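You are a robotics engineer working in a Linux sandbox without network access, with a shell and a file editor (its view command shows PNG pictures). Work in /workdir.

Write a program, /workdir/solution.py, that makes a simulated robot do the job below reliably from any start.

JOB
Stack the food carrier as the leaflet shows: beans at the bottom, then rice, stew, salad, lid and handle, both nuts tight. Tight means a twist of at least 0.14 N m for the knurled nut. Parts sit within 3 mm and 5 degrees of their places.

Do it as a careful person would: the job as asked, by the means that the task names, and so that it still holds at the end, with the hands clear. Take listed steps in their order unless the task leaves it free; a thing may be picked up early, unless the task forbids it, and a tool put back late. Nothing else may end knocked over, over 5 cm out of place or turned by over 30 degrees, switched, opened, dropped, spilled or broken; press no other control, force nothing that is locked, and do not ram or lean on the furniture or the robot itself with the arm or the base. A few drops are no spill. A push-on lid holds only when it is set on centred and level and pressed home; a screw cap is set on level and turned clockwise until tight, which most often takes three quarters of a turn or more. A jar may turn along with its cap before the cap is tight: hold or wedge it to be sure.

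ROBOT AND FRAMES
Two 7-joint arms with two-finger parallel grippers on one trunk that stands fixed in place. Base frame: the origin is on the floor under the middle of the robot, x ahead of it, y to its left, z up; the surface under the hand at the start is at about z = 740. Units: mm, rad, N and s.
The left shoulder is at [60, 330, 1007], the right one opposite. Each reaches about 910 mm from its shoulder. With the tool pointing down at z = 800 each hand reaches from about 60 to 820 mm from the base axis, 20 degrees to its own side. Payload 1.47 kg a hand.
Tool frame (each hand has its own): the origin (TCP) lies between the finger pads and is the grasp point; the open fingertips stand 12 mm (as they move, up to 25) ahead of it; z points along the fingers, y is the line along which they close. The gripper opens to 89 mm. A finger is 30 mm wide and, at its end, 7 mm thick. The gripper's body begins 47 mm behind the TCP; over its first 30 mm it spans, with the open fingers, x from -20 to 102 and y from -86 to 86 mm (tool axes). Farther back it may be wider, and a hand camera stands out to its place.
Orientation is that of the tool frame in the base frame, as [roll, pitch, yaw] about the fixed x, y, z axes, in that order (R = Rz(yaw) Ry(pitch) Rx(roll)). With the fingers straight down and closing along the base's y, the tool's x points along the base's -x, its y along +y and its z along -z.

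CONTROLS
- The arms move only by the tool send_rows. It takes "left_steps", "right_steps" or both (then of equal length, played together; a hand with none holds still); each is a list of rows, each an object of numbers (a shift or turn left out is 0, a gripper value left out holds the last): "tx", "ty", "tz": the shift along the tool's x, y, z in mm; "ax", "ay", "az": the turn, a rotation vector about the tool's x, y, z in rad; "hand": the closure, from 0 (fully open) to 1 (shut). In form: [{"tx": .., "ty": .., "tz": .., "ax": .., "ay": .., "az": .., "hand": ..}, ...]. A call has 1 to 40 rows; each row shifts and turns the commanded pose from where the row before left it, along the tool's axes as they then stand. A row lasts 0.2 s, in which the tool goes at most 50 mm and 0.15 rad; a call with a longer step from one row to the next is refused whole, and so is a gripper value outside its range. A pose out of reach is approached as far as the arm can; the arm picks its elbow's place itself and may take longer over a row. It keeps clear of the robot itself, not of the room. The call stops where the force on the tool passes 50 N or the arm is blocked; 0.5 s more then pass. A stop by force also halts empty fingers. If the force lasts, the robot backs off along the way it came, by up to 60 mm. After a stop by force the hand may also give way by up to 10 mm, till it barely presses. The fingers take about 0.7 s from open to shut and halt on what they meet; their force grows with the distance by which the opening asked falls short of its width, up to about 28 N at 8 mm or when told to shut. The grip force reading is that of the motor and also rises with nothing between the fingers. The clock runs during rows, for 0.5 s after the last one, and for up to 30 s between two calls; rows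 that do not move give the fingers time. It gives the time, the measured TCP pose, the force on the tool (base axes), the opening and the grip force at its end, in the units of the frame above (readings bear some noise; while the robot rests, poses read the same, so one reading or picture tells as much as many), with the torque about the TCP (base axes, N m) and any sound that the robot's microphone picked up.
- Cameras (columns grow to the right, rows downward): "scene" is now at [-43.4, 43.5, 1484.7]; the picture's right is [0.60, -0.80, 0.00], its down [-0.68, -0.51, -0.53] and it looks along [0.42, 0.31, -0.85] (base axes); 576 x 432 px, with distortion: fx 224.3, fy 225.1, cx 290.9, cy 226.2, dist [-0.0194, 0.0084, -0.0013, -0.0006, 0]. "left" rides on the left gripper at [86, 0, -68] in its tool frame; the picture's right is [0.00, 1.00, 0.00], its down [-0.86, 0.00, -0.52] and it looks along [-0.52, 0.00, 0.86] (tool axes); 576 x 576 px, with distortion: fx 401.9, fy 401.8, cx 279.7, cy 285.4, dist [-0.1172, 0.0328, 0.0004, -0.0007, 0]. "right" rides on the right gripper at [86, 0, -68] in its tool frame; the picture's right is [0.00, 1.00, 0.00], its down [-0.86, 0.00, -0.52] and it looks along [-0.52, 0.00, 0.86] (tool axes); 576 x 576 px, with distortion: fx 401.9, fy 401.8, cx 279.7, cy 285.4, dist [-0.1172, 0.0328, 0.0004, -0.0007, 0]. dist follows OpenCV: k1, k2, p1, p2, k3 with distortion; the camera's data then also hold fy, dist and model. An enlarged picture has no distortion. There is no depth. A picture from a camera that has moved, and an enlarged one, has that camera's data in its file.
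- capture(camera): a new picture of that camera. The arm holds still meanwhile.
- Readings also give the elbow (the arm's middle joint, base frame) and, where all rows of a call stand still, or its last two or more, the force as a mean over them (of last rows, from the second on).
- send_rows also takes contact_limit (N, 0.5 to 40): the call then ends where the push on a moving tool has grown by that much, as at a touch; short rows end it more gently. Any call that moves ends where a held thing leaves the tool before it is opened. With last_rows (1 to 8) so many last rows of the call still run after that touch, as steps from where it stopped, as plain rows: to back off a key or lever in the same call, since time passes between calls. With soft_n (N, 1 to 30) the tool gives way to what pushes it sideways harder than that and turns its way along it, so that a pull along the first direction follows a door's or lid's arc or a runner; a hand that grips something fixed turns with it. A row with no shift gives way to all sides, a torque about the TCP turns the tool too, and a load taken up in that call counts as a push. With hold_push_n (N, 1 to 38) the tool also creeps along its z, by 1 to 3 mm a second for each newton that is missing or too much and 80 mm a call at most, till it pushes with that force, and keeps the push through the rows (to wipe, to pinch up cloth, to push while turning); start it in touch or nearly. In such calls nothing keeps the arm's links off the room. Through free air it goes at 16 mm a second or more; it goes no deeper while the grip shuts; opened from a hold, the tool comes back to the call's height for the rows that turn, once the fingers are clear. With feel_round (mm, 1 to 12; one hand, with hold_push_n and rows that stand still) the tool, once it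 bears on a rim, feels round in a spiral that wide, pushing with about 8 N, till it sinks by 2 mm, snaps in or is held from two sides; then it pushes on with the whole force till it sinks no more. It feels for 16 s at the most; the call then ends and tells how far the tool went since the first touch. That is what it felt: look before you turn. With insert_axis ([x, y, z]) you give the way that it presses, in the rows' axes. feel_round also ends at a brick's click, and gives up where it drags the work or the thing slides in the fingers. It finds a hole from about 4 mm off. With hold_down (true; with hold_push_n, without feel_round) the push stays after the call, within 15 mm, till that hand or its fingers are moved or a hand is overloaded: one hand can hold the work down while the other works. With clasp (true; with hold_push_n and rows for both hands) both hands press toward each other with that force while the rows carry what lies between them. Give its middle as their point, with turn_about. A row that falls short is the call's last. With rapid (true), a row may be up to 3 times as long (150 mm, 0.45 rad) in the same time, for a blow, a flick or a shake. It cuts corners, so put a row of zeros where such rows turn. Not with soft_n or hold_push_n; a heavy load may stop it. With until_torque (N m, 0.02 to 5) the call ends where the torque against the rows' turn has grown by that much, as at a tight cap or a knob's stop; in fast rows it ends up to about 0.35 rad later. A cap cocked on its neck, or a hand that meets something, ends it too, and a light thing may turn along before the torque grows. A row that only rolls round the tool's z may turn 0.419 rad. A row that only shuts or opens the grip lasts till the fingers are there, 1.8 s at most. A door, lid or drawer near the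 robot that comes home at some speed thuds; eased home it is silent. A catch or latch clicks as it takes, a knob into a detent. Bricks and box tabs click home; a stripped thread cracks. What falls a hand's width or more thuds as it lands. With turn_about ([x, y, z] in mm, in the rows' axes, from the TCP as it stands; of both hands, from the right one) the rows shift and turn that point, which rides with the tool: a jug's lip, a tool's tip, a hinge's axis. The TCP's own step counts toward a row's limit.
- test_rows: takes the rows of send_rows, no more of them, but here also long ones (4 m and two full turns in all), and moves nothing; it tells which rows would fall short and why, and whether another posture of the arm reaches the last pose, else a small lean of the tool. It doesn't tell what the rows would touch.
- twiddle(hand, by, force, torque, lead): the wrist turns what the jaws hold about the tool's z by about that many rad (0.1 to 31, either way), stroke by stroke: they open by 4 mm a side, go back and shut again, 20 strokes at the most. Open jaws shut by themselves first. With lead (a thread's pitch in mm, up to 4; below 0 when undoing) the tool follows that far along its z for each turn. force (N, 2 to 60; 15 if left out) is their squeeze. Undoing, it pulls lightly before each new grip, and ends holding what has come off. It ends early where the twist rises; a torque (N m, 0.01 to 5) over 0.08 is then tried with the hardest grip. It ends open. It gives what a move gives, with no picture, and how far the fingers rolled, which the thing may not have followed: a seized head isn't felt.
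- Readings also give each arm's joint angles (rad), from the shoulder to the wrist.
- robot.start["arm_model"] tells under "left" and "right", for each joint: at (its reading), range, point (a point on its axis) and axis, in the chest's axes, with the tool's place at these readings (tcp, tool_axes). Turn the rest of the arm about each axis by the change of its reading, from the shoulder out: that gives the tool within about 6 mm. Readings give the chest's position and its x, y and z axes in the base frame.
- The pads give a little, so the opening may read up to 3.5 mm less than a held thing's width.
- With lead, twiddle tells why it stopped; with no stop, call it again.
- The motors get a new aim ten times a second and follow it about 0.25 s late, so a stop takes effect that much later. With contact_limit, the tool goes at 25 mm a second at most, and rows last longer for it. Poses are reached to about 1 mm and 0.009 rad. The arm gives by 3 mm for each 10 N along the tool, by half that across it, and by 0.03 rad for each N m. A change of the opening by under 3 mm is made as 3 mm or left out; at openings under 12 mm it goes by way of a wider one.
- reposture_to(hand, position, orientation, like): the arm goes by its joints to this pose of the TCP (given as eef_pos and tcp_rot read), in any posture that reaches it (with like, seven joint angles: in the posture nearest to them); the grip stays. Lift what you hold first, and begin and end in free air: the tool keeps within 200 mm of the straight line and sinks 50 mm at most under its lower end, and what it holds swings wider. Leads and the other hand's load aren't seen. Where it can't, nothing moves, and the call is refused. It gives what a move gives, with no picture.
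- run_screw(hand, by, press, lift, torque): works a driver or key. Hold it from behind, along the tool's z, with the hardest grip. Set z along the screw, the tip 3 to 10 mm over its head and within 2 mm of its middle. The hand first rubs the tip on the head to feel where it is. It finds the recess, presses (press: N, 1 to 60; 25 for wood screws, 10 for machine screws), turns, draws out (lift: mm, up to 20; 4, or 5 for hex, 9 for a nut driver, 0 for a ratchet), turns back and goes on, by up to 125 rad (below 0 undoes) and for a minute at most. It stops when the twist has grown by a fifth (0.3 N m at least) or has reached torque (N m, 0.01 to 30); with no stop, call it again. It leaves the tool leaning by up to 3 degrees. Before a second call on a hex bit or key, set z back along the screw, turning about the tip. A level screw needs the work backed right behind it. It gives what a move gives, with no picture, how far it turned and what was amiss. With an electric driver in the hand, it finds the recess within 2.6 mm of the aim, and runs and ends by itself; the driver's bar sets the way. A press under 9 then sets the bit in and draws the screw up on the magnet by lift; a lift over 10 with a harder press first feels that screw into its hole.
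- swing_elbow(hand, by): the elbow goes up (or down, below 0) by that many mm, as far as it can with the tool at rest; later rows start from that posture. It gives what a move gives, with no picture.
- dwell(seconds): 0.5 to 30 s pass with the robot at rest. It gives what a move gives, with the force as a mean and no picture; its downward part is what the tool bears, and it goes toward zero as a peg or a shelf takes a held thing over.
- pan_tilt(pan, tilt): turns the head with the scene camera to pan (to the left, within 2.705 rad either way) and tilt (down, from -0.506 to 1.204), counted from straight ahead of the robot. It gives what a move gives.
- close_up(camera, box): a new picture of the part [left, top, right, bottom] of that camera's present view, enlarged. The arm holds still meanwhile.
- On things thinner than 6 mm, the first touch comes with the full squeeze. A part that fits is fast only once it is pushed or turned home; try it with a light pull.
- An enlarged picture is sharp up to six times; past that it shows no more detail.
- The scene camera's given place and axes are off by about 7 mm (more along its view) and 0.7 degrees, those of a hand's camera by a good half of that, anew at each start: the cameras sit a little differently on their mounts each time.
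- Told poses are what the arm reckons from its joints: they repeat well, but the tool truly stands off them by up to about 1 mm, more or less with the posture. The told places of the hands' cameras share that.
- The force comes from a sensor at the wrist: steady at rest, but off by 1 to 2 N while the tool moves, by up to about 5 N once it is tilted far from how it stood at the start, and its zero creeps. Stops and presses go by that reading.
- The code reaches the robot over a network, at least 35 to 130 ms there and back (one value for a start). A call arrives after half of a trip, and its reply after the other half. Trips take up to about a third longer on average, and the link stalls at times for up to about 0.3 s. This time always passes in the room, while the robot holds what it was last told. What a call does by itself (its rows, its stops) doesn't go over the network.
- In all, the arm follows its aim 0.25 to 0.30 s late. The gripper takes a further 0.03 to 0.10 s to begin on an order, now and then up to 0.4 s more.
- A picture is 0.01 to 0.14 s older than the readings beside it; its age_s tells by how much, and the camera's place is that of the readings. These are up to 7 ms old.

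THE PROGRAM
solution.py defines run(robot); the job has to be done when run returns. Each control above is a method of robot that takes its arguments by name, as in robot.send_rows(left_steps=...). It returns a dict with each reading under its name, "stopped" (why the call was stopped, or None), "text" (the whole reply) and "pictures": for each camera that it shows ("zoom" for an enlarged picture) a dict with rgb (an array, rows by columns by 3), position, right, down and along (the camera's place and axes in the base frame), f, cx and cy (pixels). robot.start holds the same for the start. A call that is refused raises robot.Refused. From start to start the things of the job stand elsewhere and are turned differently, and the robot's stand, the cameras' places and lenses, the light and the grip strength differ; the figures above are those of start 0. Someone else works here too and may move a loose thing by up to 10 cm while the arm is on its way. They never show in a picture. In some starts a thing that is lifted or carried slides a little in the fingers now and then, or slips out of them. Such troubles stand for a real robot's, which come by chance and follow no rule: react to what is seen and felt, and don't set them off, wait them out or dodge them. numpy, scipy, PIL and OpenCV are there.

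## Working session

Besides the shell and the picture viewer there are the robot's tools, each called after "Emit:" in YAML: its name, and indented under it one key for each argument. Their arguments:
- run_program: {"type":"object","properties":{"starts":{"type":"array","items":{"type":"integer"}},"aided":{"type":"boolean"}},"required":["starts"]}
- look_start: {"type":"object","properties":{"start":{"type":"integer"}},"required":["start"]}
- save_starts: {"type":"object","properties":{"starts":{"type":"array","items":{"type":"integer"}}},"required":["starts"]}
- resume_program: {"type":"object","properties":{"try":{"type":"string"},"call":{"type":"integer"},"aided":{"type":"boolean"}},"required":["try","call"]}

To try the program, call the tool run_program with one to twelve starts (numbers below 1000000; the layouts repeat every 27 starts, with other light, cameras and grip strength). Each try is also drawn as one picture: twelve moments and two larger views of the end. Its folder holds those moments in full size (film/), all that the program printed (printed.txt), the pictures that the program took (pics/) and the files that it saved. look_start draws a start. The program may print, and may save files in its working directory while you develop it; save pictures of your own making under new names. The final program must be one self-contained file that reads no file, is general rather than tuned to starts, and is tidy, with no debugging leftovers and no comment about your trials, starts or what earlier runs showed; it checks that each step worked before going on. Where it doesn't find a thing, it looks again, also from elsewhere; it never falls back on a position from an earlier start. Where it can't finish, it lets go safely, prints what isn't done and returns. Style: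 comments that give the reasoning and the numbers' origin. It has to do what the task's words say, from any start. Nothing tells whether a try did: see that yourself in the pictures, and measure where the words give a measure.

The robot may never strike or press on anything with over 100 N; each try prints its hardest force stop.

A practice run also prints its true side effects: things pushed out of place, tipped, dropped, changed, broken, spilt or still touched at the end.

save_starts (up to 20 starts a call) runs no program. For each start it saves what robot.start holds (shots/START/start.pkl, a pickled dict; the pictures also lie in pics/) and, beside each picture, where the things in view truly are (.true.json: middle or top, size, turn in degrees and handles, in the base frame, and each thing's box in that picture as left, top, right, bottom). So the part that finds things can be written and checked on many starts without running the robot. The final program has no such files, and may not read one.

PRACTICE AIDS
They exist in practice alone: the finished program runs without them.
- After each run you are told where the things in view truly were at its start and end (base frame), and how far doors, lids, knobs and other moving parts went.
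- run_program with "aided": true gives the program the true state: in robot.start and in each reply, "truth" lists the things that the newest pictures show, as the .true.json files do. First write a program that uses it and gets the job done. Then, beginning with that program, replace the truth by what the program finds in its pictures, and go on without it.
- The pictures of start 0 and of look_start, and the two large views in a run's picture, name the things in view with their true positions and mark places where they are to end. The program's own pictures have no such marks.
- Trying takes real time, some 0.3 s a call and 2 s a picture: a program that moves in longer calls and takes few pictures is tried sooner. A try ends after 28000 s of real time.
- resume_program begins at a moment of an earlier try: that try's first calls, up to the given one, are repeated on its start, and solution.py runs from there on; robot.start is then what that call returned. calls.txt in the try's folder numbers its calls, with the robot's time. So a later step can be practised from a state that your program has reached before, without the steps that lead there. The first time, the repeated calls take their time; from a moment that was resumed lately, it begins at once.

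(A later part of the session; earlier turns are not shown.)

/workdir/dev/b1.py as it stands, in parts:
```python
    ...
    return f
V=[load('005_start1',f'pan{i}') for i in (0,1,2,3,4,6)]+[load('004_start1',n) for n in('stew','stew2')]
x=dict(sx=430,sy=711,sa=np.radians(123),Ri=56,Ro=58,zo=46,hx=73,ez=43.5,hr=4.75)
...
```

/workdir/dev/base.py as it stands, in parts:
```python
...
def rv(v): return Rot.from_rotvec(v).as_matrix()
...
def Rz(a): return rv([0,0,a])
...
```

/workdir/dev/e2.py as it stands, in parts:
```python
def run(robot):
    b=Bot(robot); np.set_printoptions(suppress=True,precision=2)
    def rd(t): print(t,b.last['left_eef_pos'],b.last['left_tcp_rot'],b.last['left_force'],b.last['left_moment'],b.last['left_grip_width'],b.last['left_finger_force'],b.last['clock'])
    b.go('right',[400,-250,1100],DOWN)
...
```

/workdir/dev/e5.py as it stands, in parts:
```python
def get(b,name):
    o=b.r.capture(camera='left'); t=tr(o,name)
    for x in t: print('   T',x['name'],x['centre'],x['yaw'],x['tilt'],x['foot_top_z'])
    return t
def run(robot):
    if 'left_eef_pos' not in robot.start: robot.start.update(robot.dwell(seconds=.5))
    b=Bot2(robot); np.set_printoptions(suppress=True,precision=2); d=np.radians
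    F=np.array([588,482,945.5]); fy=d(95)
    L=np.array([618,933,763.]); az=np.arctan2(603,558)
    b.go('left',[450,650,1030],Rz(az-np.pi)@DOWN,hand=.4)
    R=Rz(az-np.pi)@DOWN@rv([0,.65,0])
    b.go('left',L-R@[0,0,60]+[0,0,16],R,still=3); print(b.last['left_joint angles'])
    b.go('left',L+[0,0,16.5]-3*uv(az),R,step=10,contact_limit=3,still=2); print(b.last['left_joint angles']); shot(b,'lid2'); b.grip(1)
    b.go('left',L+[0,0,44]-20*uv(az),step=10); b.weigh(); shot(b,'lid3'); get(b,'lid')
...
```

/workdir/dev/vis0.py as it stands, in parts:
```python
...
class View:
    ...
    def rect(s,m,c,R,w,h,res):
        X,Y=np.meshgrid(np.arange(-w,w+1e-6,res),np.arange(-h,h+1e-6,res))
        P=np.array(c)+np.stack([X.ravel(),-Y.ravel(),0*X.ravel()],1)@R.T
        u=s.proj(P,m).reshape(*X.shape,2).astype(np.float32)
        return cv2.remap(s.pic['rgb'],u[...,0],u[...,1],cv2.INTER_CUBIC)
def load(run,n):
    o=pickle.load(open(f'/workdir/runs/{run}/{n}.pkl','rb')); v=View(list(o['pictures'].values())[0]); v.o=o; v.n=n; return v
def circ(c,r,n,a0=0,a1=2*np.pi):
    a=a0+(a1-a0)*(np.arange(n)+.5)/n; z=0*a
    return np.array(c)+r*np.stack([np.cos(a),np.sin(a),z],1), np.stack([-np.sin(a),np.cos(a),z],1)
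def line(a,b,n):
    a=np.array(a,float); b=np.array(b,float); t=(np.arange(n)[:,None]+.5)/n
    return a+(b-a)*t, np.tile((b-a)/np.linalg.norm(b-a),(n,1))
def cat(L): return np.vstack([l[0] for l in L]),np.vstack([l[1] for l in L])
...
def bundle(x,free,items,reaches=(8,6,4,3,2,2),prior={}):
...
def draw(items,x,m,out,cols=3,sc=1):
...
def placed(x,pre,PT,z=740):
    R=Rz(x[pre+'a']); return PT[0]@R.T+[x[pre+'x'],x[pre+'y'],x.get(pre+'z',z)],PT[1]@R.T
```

View /workdir/pics/m.png

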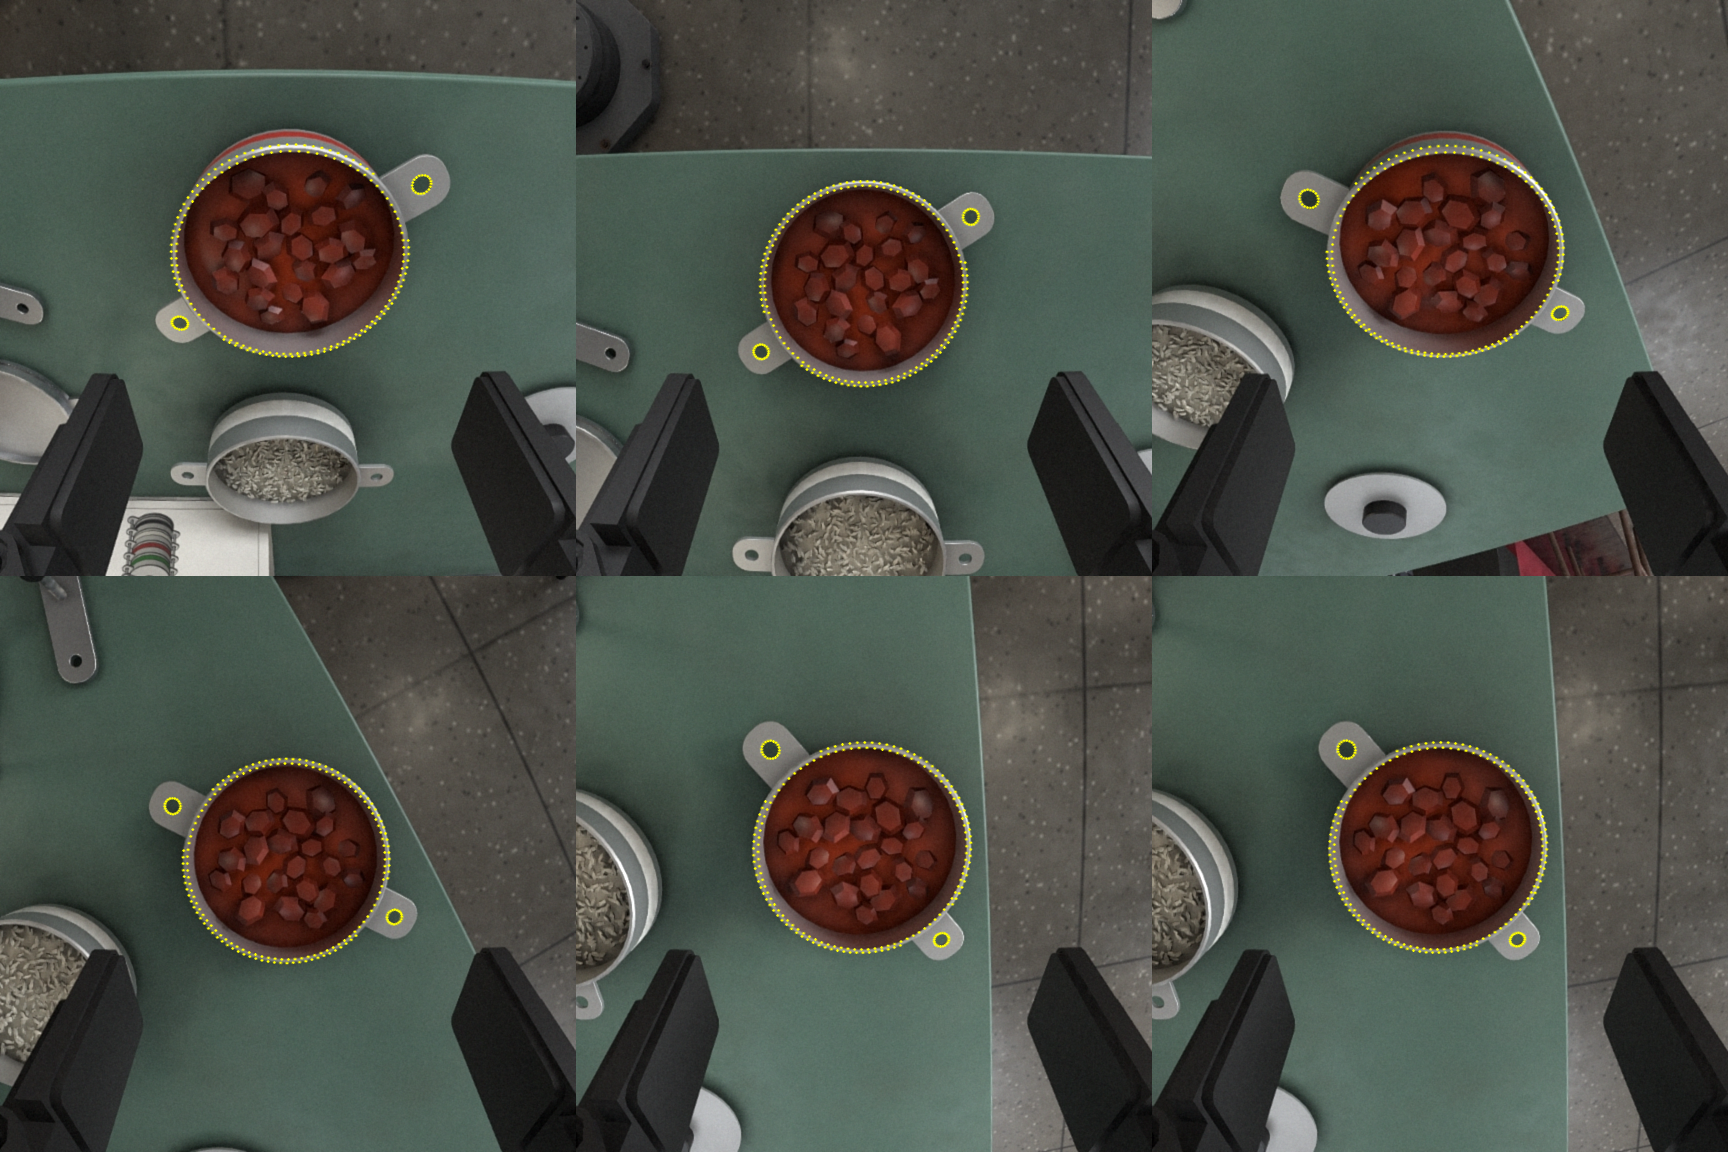

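```bash
cd /workdir/dev; cat > b2.py <<'E'
from vis0 import *
x=pickle.load(open('x1.pkl','rb')); m=np.array([x.get('m%d'%i,0.) for i in range(10)])
def grid(im,w,h,res,c=(0,0),step=10):
    im=np.ascontiguousarray(im[...,::-1])
    for X in np.arange(np.ceil((c[0]-w)/step)*step,c[0]+w,step):
        u=int(round((X-c[0]+w)/res)); cv2.line(im,(u,0),(u,6),(0,255,255)); cv2.putText(im,str(int(X)),(u-8,18),0,.35,(0,255,255))
        for Y in np.arange(np.ceil((c[1]-h)/step)*step,c[1]+h,step):
            v=int(round((c[1]+h-Y)/res)); cv2.circle(im,(u,v),1,(255,255,0),-1); cv2.putText(im,str(int(Y)),(0,v+4),0,.35,(0,255,255))
    return im
out=[]
R=Rz(x['sa']); c=np.array([x['sx'],x['sy'],740+39.5])
out.append(grid(load('005_start1','ear').rect(m,c+R@[68,0,0],R,22,22,.1),22,22,.1,(68,0),5))
R=Rz(np.radians(96)); c=np.array([589,483,743.])
out.append(grid(load('005_start1','frame1').rect(m,c+R@[-40,0,0],R,55,55,.25),55,55,.25,(-40,0)))
R=Rz(np.radians(72)); c=np.array([459,466,743.])
out.append(grid(load('005_start1','handle0').rect(m,c+R@[-45,0,0],R,55,55,.25),55,55,.25,(-45,0)))
out.append(grid(load('005_start1','handle0').rect(m,c+[0,0,37],R@rv([np.pi/2,0,0]),55,55,.25),55,55,.25,(0,40)))
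for n in('fing100','fing75','fing50','fing0'):
    v=load('005_start1',n); rd=v.o['reading']; Rt=Rot.from_euler('xyz',rd['left_tcp_rot']).as_matrix()
    A=np.array([[0,0,1],[1,0,0],[0,-1,0.]])
    out.append(grid(v.rect(m,rd['left_eef_pos']+Rt@[15,30,-15],Rt@A,55,55,.25),55,55,.25,(30,15)))
    out[-1]=np.clip(out[-1].astype(float)**.6*12,0,255).astype(np.uint8)
out=[o[:440,:440] for o in out]
cv2.imwrite('../pics/m.png',np.vstack([np.hstack(out[:4]),np.hstack(out[4:])]))
E
python3 b2.py
```

```text
(no output)
```

View /workdir/pics/m.png

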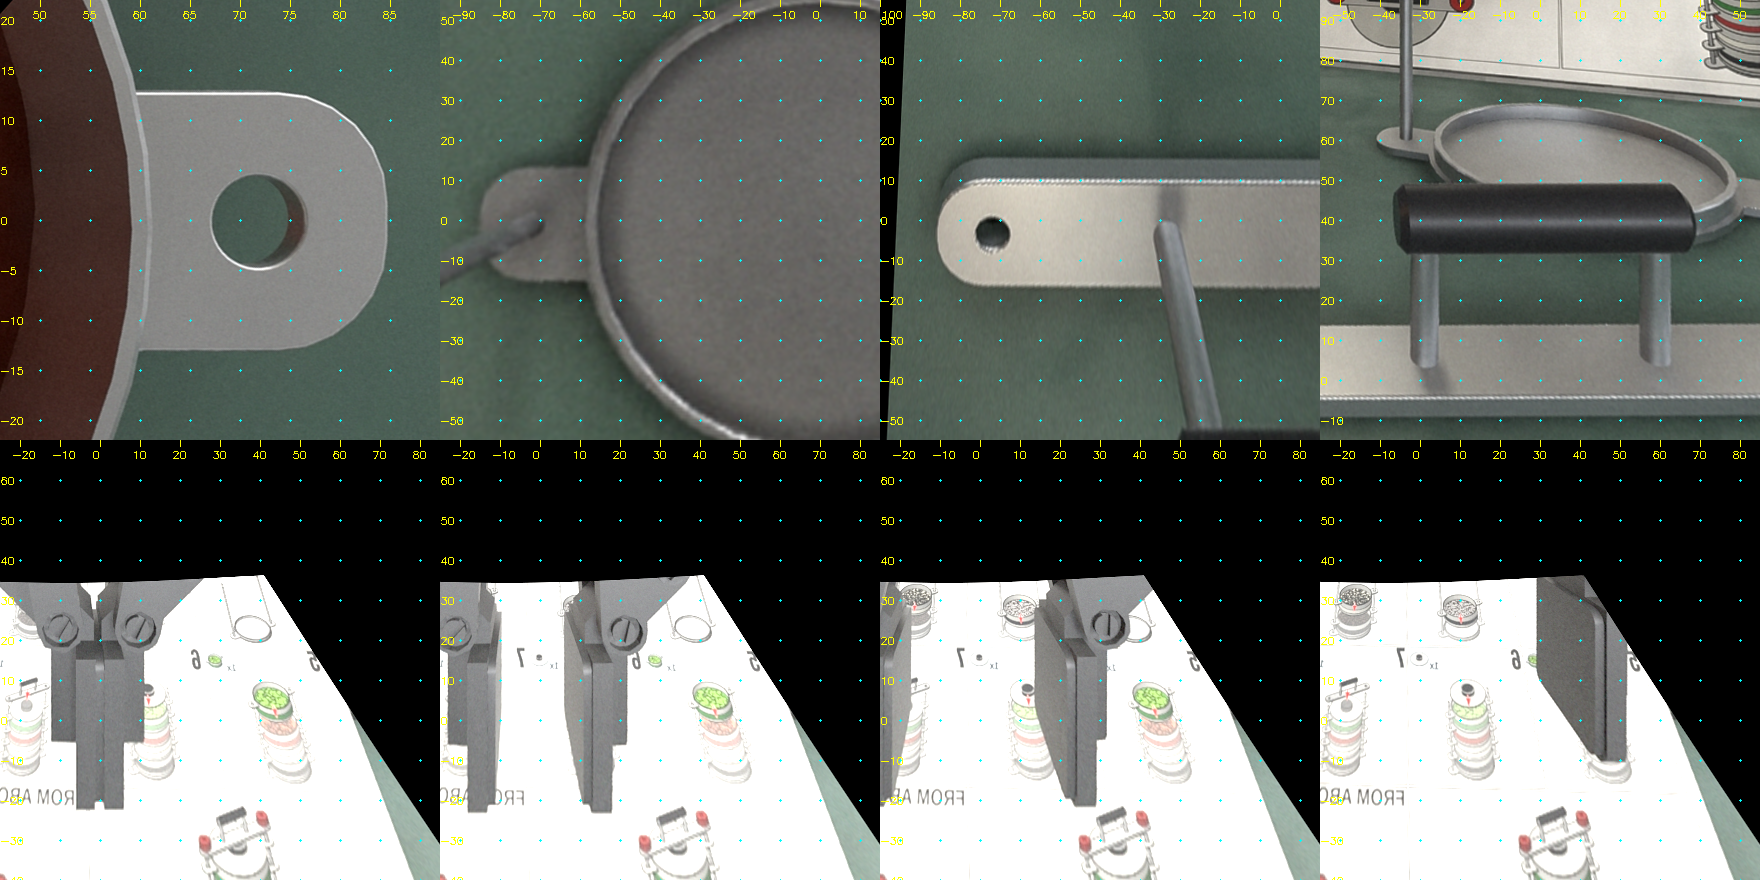

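```bash
cd /workdir/dev; cat >> vis0.py <<'E'
def tab(x0,tip,hw,r,z,n=8):
    L=[]
    for s in(1,-1):
        L.append(line([x0,s*hw,z],[tip-r,s*hw,z],n)); L.append(circ([tip-r,s*(hw-r),z],r,8,0,s*np.pi/2))
    P,T=cat(L); f=np.array([-1,-1,1]); return np.vstack([P,P*f]),np.vstack([T,T*f])
def sides(a,b,r,eye,n):
    a=np.array(a,float); b=np.array(b,float); d=(b-a)/np.linalg.norm(b-a); e=eye-a; e-=d*(e@d); L=np.linalg.norm(e); e/=L; k=r/L
    o=[r*(k*e+s*np.sqrt(1-k*k)*np.cross(d,e)) for s in(1,-1)]
    return cat([line(a+q,b+q,n) for q in o])
def local(x,pre,c): return Rz(x[pre+'a']).T@(c-[x[pre+'x'],x[pre+'y'],x.get(pre+'z',740)])
def half(c,r,eye,n,near):
    a=np.arctan2(eye[1]-c[1],eye[0]-c[0])+(0 if near else np.pi); return circ(c,r,n,a-1.4,a+1.4)
E
cat > b3.py <<'E'
from vis0 import *
def pan(pre):
    def f(x,c): return placed(x,pre,cat([circ([0,0,46],x['Ri'],90),circ([0,0,x['zo']],x['Ro'],40,.3,2.84),circ([0,0,x['zo']],x['Ro'],40,3.44,5.98),tab(64,x['et'],x['ew'],x['er'],x['ez'],5)]+[circ([s*x['hx'],0,x['ez']],x['hr'],20) for s in(1,-1)]))
    return f
def frame(x,c):
    e=local(x,'f',c)
    return placed(x,'f',cat([half([0,0,x['Fz']],x['FRo'],e,50,0),circ([0,0,x['Fz2']],x['FRi'],60),tab(62,x['Ft'],x['Fw'],x['Fr'],x['Fez'],5)]+[sides([s*x['rx'],0,15],[s*x['rx'],0,200],x['rr'],e,30) for s in(1,-1)]))
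def tips(x,c):
    e=local(x,'f',c)
    return placed(x,'f',cat([sides([s*x['rx'],0,170],[s*x['rx'],0,189],x['rr'],e,15) for s in(1,-1)]+[circ([s*x['rx'],0,x['tz']],x['tr'],20) for s in(1,-1)]))
def handle(x,c):
    e=local(x,'h',c)
    return placed(x,'h',cat([tab(0,x['Ht'],x['Hw'],x['Hr'],x['Hz'],20),sides([-34,0,x['Hbz']],[34,0,x['Hbz']],x['Hbr'],e,20)]+[circ([s*x['Hhx'],0,x['Hz']],x['Hhr'],20) for s in(1,-1)]))
def lid(x,c):
    e=local(x,'l',c)
    return placed(x,'l',cat([circ([0,0,x['Lz']],x['LR'],80),half([0,0,x['Kz']],x['KR'],e,30,0),half([0,0,x['Kz0']],x['KR0'],e,30,1)]))
def nut(x,c):
    e=local(x,'n',c)
    return placed(x,'n',cat([half([0,0,x['Nz']],x['NR'],e,20,0),half([0,0,1],x['NR'],e,20,1),half([0,0,x['Nhz']],x['Nh'],e,12,0),half([0,0,16],x['Nh2'],e,12,1),sides([0,0,2],[0,0,14],x['NR2'],e,6)]))
a=lambda n:load('005_start1',n); b=lambda n:load('004_start1',n); c=lambda n:load('007_start1',n)
x=pickle.load(open('x1.pkl','rb')); d=np.radians
x.update(et=85,ew=13,er=11.5,ez=39.5,hx=72,hr=4.7,fx=589,fy=483,fa=d(96),Fz=10,FRo=60,Fz2=10,FRi=57,Ft=85,Fw=14,Fr=13,Fez=4,rx=72,rr=3,tz=205.5,tr=2,
 hx_=0,Ht=86,Hw=13,Hr=12.5,Hz=4,Hbz=40,Hbr=8,Hhx=72,Hhr=4.5,lx=618,ly=933,la=0,Lz=10,LR=59,Kz=22,KR=20,Kz0=10,KR0=20,nx=562,ny=344,na=0,Nz=15,NR=12.3,Nh=3,Nhz=15.5,Nh2=3.3,NR2=12.5,rix=614,riy=708,ria=d(88),bx=451,by=183,ba=d(101))
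def handle(x,c,h=handle): return h({**x,'hx':x['hhx'],'hy':x['hhy'],'ha':x['hha']},c)
x.update(hhx=459,hhy=466,hha=d(72))
P=[(a(f'pan{i}'),pan('s')) for i in (0,1,2,3,4,6)]+[(b(n),pan('s')) for n in('stew','stew2')]+[(a('ear'),pan('s')),(b('stew'),pan('ri')),(a('pan0'),pan('ri')),(c('rice0'),pan('ri')),(c('bean0'),pan('b'))]
F=[(a('frame0'),frame),(a('frame1'),frame),(b('frame'),frame),(b('frame2'),frame),(a('tip0'),tips),(a('tip1'),tips)]
H=[(a('handle0'),handle),(b('handle'),handle),(b('frame'),handle),(c('bean4'),handle),(c('salad5'),handle)]
L=[(c('lid0z'),lid),(c('lid1'),lid),(a('pan2'),lid)]
N=[(a('nut0'),nut),(b('nut'),nut),(a('frame0'),nut),(b('frame2'),nut)]
ms=['m%d'%i for i in range(6)]
poses='sx sy sa rix riy ria bx by ba fx fy fa hhx hhy hha lx ly nx ny'.split()
it=P+F+H+L+N
x,m=bundle(x,poses+ms,it,(8,6,4))
dims='Ri Ro zo hx ez hr et ew er Fz FRo Fz2 FRi Ft Fw Fr Fez rx rr tz tr Ht Hw Hr Hz Hbz Hbr Hhx Hhr Lz LR Kz KR Kz0 KR0 Nz NR Nh Nhz Nh2 NR2'.split()
pr={k:(x[k],2) for k in dims}
x,m=bundle(x,poses+ms+dims,it,(4,3,3,2,2),pr)
pickle.dump(x,open('x2.pkl','wb'))
draw(F+H[:2]+L[:2]+N[:1]+P[8:9],x,m,'/workdir/pics/m.png',4)
im=cv2.imread('/workdir/pics/m.png'); cv2.imwrite('/workdir/pics/m.png',cv2.resize(im,None,fx=.8,fy=.8,interpolation=cv2.INTER_AREA))
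x,m=bundle(x,poses+ms+dims+['m6','m7','m8','m9'],it,(2,2),pr)
E
python3 b3.py | grep -v '^ ' | cut -c1-1100
```

```text
sx=429.02 sy=710.88 sa=2.146 rix=613.86 riy=708.51 ria=1.544 bx=451.38 by=183.85 ba=1.771 fx=589.37 fy=483.20 fa=1.683 hhx=459.77 hhy=465.99 hha=1.25 lx=617.90 ly=932.97 nx=563.19 ny=344.18 m0=-5.725 m1=-1.453 m2=6.84 m3=-0.001367 m4=0.006422 m5=0.001491
sd [0.008 0.008 0.    0.015 0.014 0.    0.016 0.017 0.    0.015 0.01  0.    0.013 0.018 0.    0.017 0.02  0.022 0.015 0.021 0.017 0.01  0.    0.    0.   ] med 0.5777072730991564 5790
sx=429.21 sy=710.87 sa=2.147 rix=613.98 riy=708.16 ria=1.543 bx=451.50 by=183.38 ba=1.769 fx=589.79 fy=483.39 fa=1.677 hhx=459.19 hhy=466.02 hha=1.251 lx=617.40 ly=933.15 nx=562.99 ny=344.00 m0=-5.448 m1=-0.8701 m2=7.042 m3=0.000907 m4=0.004739 m5=0.000807 Ri=55.22 Ro=57.84 zo=45.00 hx=71.95 ez=38.66 hr=4.478 et=84.92 ew=13.14 er=11.28 Fz=10.45 FRo=57.56 Fz2=10.15 FRi=57.77 Ft=85.17 Fw=14.16 Fr=12.52 Fez=3.44 rx=72.21 rr=3.003 tz=205.99 tr=1.991 Ht=85.44 Hw=13.17 Hr=12.31 Hz=5.237 Hbz=40.57 Hbr=7.758 Hhx=71.67 Hhr=3.808 Lz=8.11 LR=58.89 Kz=22.67 KR=20.65 Kz0=10.90 KR0=21.23 Nz=16.06 NR=12.08 Nh=3.289 Nhz=15.88 Nh2=3.449 NR2=12.54
sd [0.01  0.009 0.    0.017 0.017 0.    0.018 0.019 0.    0.02  0.014 0.    0.016 0.018 0.    0.014 0.014 0.031 0.016 0.024 0.021 0.018 0.    0.    0.    0.008 0.009 0.02
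sx=429.24 sy=710.88 sa=2.147 rix=614.00 riy=708.17 ria=1.542 bx=451.53 by=183.42 ba=1.768 fx=589.90 fy=483.39 fa=1.677 hhx=459.17 hhy=466.02 hha=1.25 lx=617.38 ly=933.14 nx=563.12 ny=344.07 m0=-5.423 m1=-0.9899 m2=6.404 m3=0.0007721 m4=0.004636 m5=0.0009035 Ri=55.24 Ro=57.87 zo=44.99 hx=71.98 ez=38.61 hr=4.472 et=84.97 ew=13.14 er=11.30 Fz=10.62 FRo=57.51 Fz2=10.28 FRi=57.72 Ft=85.07 Fw=14.15 Fr=12.51 Fez=3.591 rx=72.20 rr=3.01 tz=205.97 tr=1.994 Ht=85.44 Hw=13.17 Hr=12.37 Hz=5.294 Hbz=40.61 Hbr=7.767 Hhx=71.65 Hhr=3.774 Lz=7.914 LR=58.98 Kz=22.27 KR=20.76 Kz0=10.76 KR0=21.30 Nz=15.99 NR=12.12 Nh=3.295 Nhz=15.83 Nh2=3.478 NR2=12.56 m6=0.002128 m7=0.004087 m8=9.358e-05 m9=-0.0005881
sd [0.01  0.01  0.    0.018 0.017 0.    0.019 0.02  0.    0.02  0.014 0.    0.017 0.019 0.    0.014 0.014 0.031 0.017 0.027 0.024 0.048 0.    0.    0.    0.008 0.01  0.02
```

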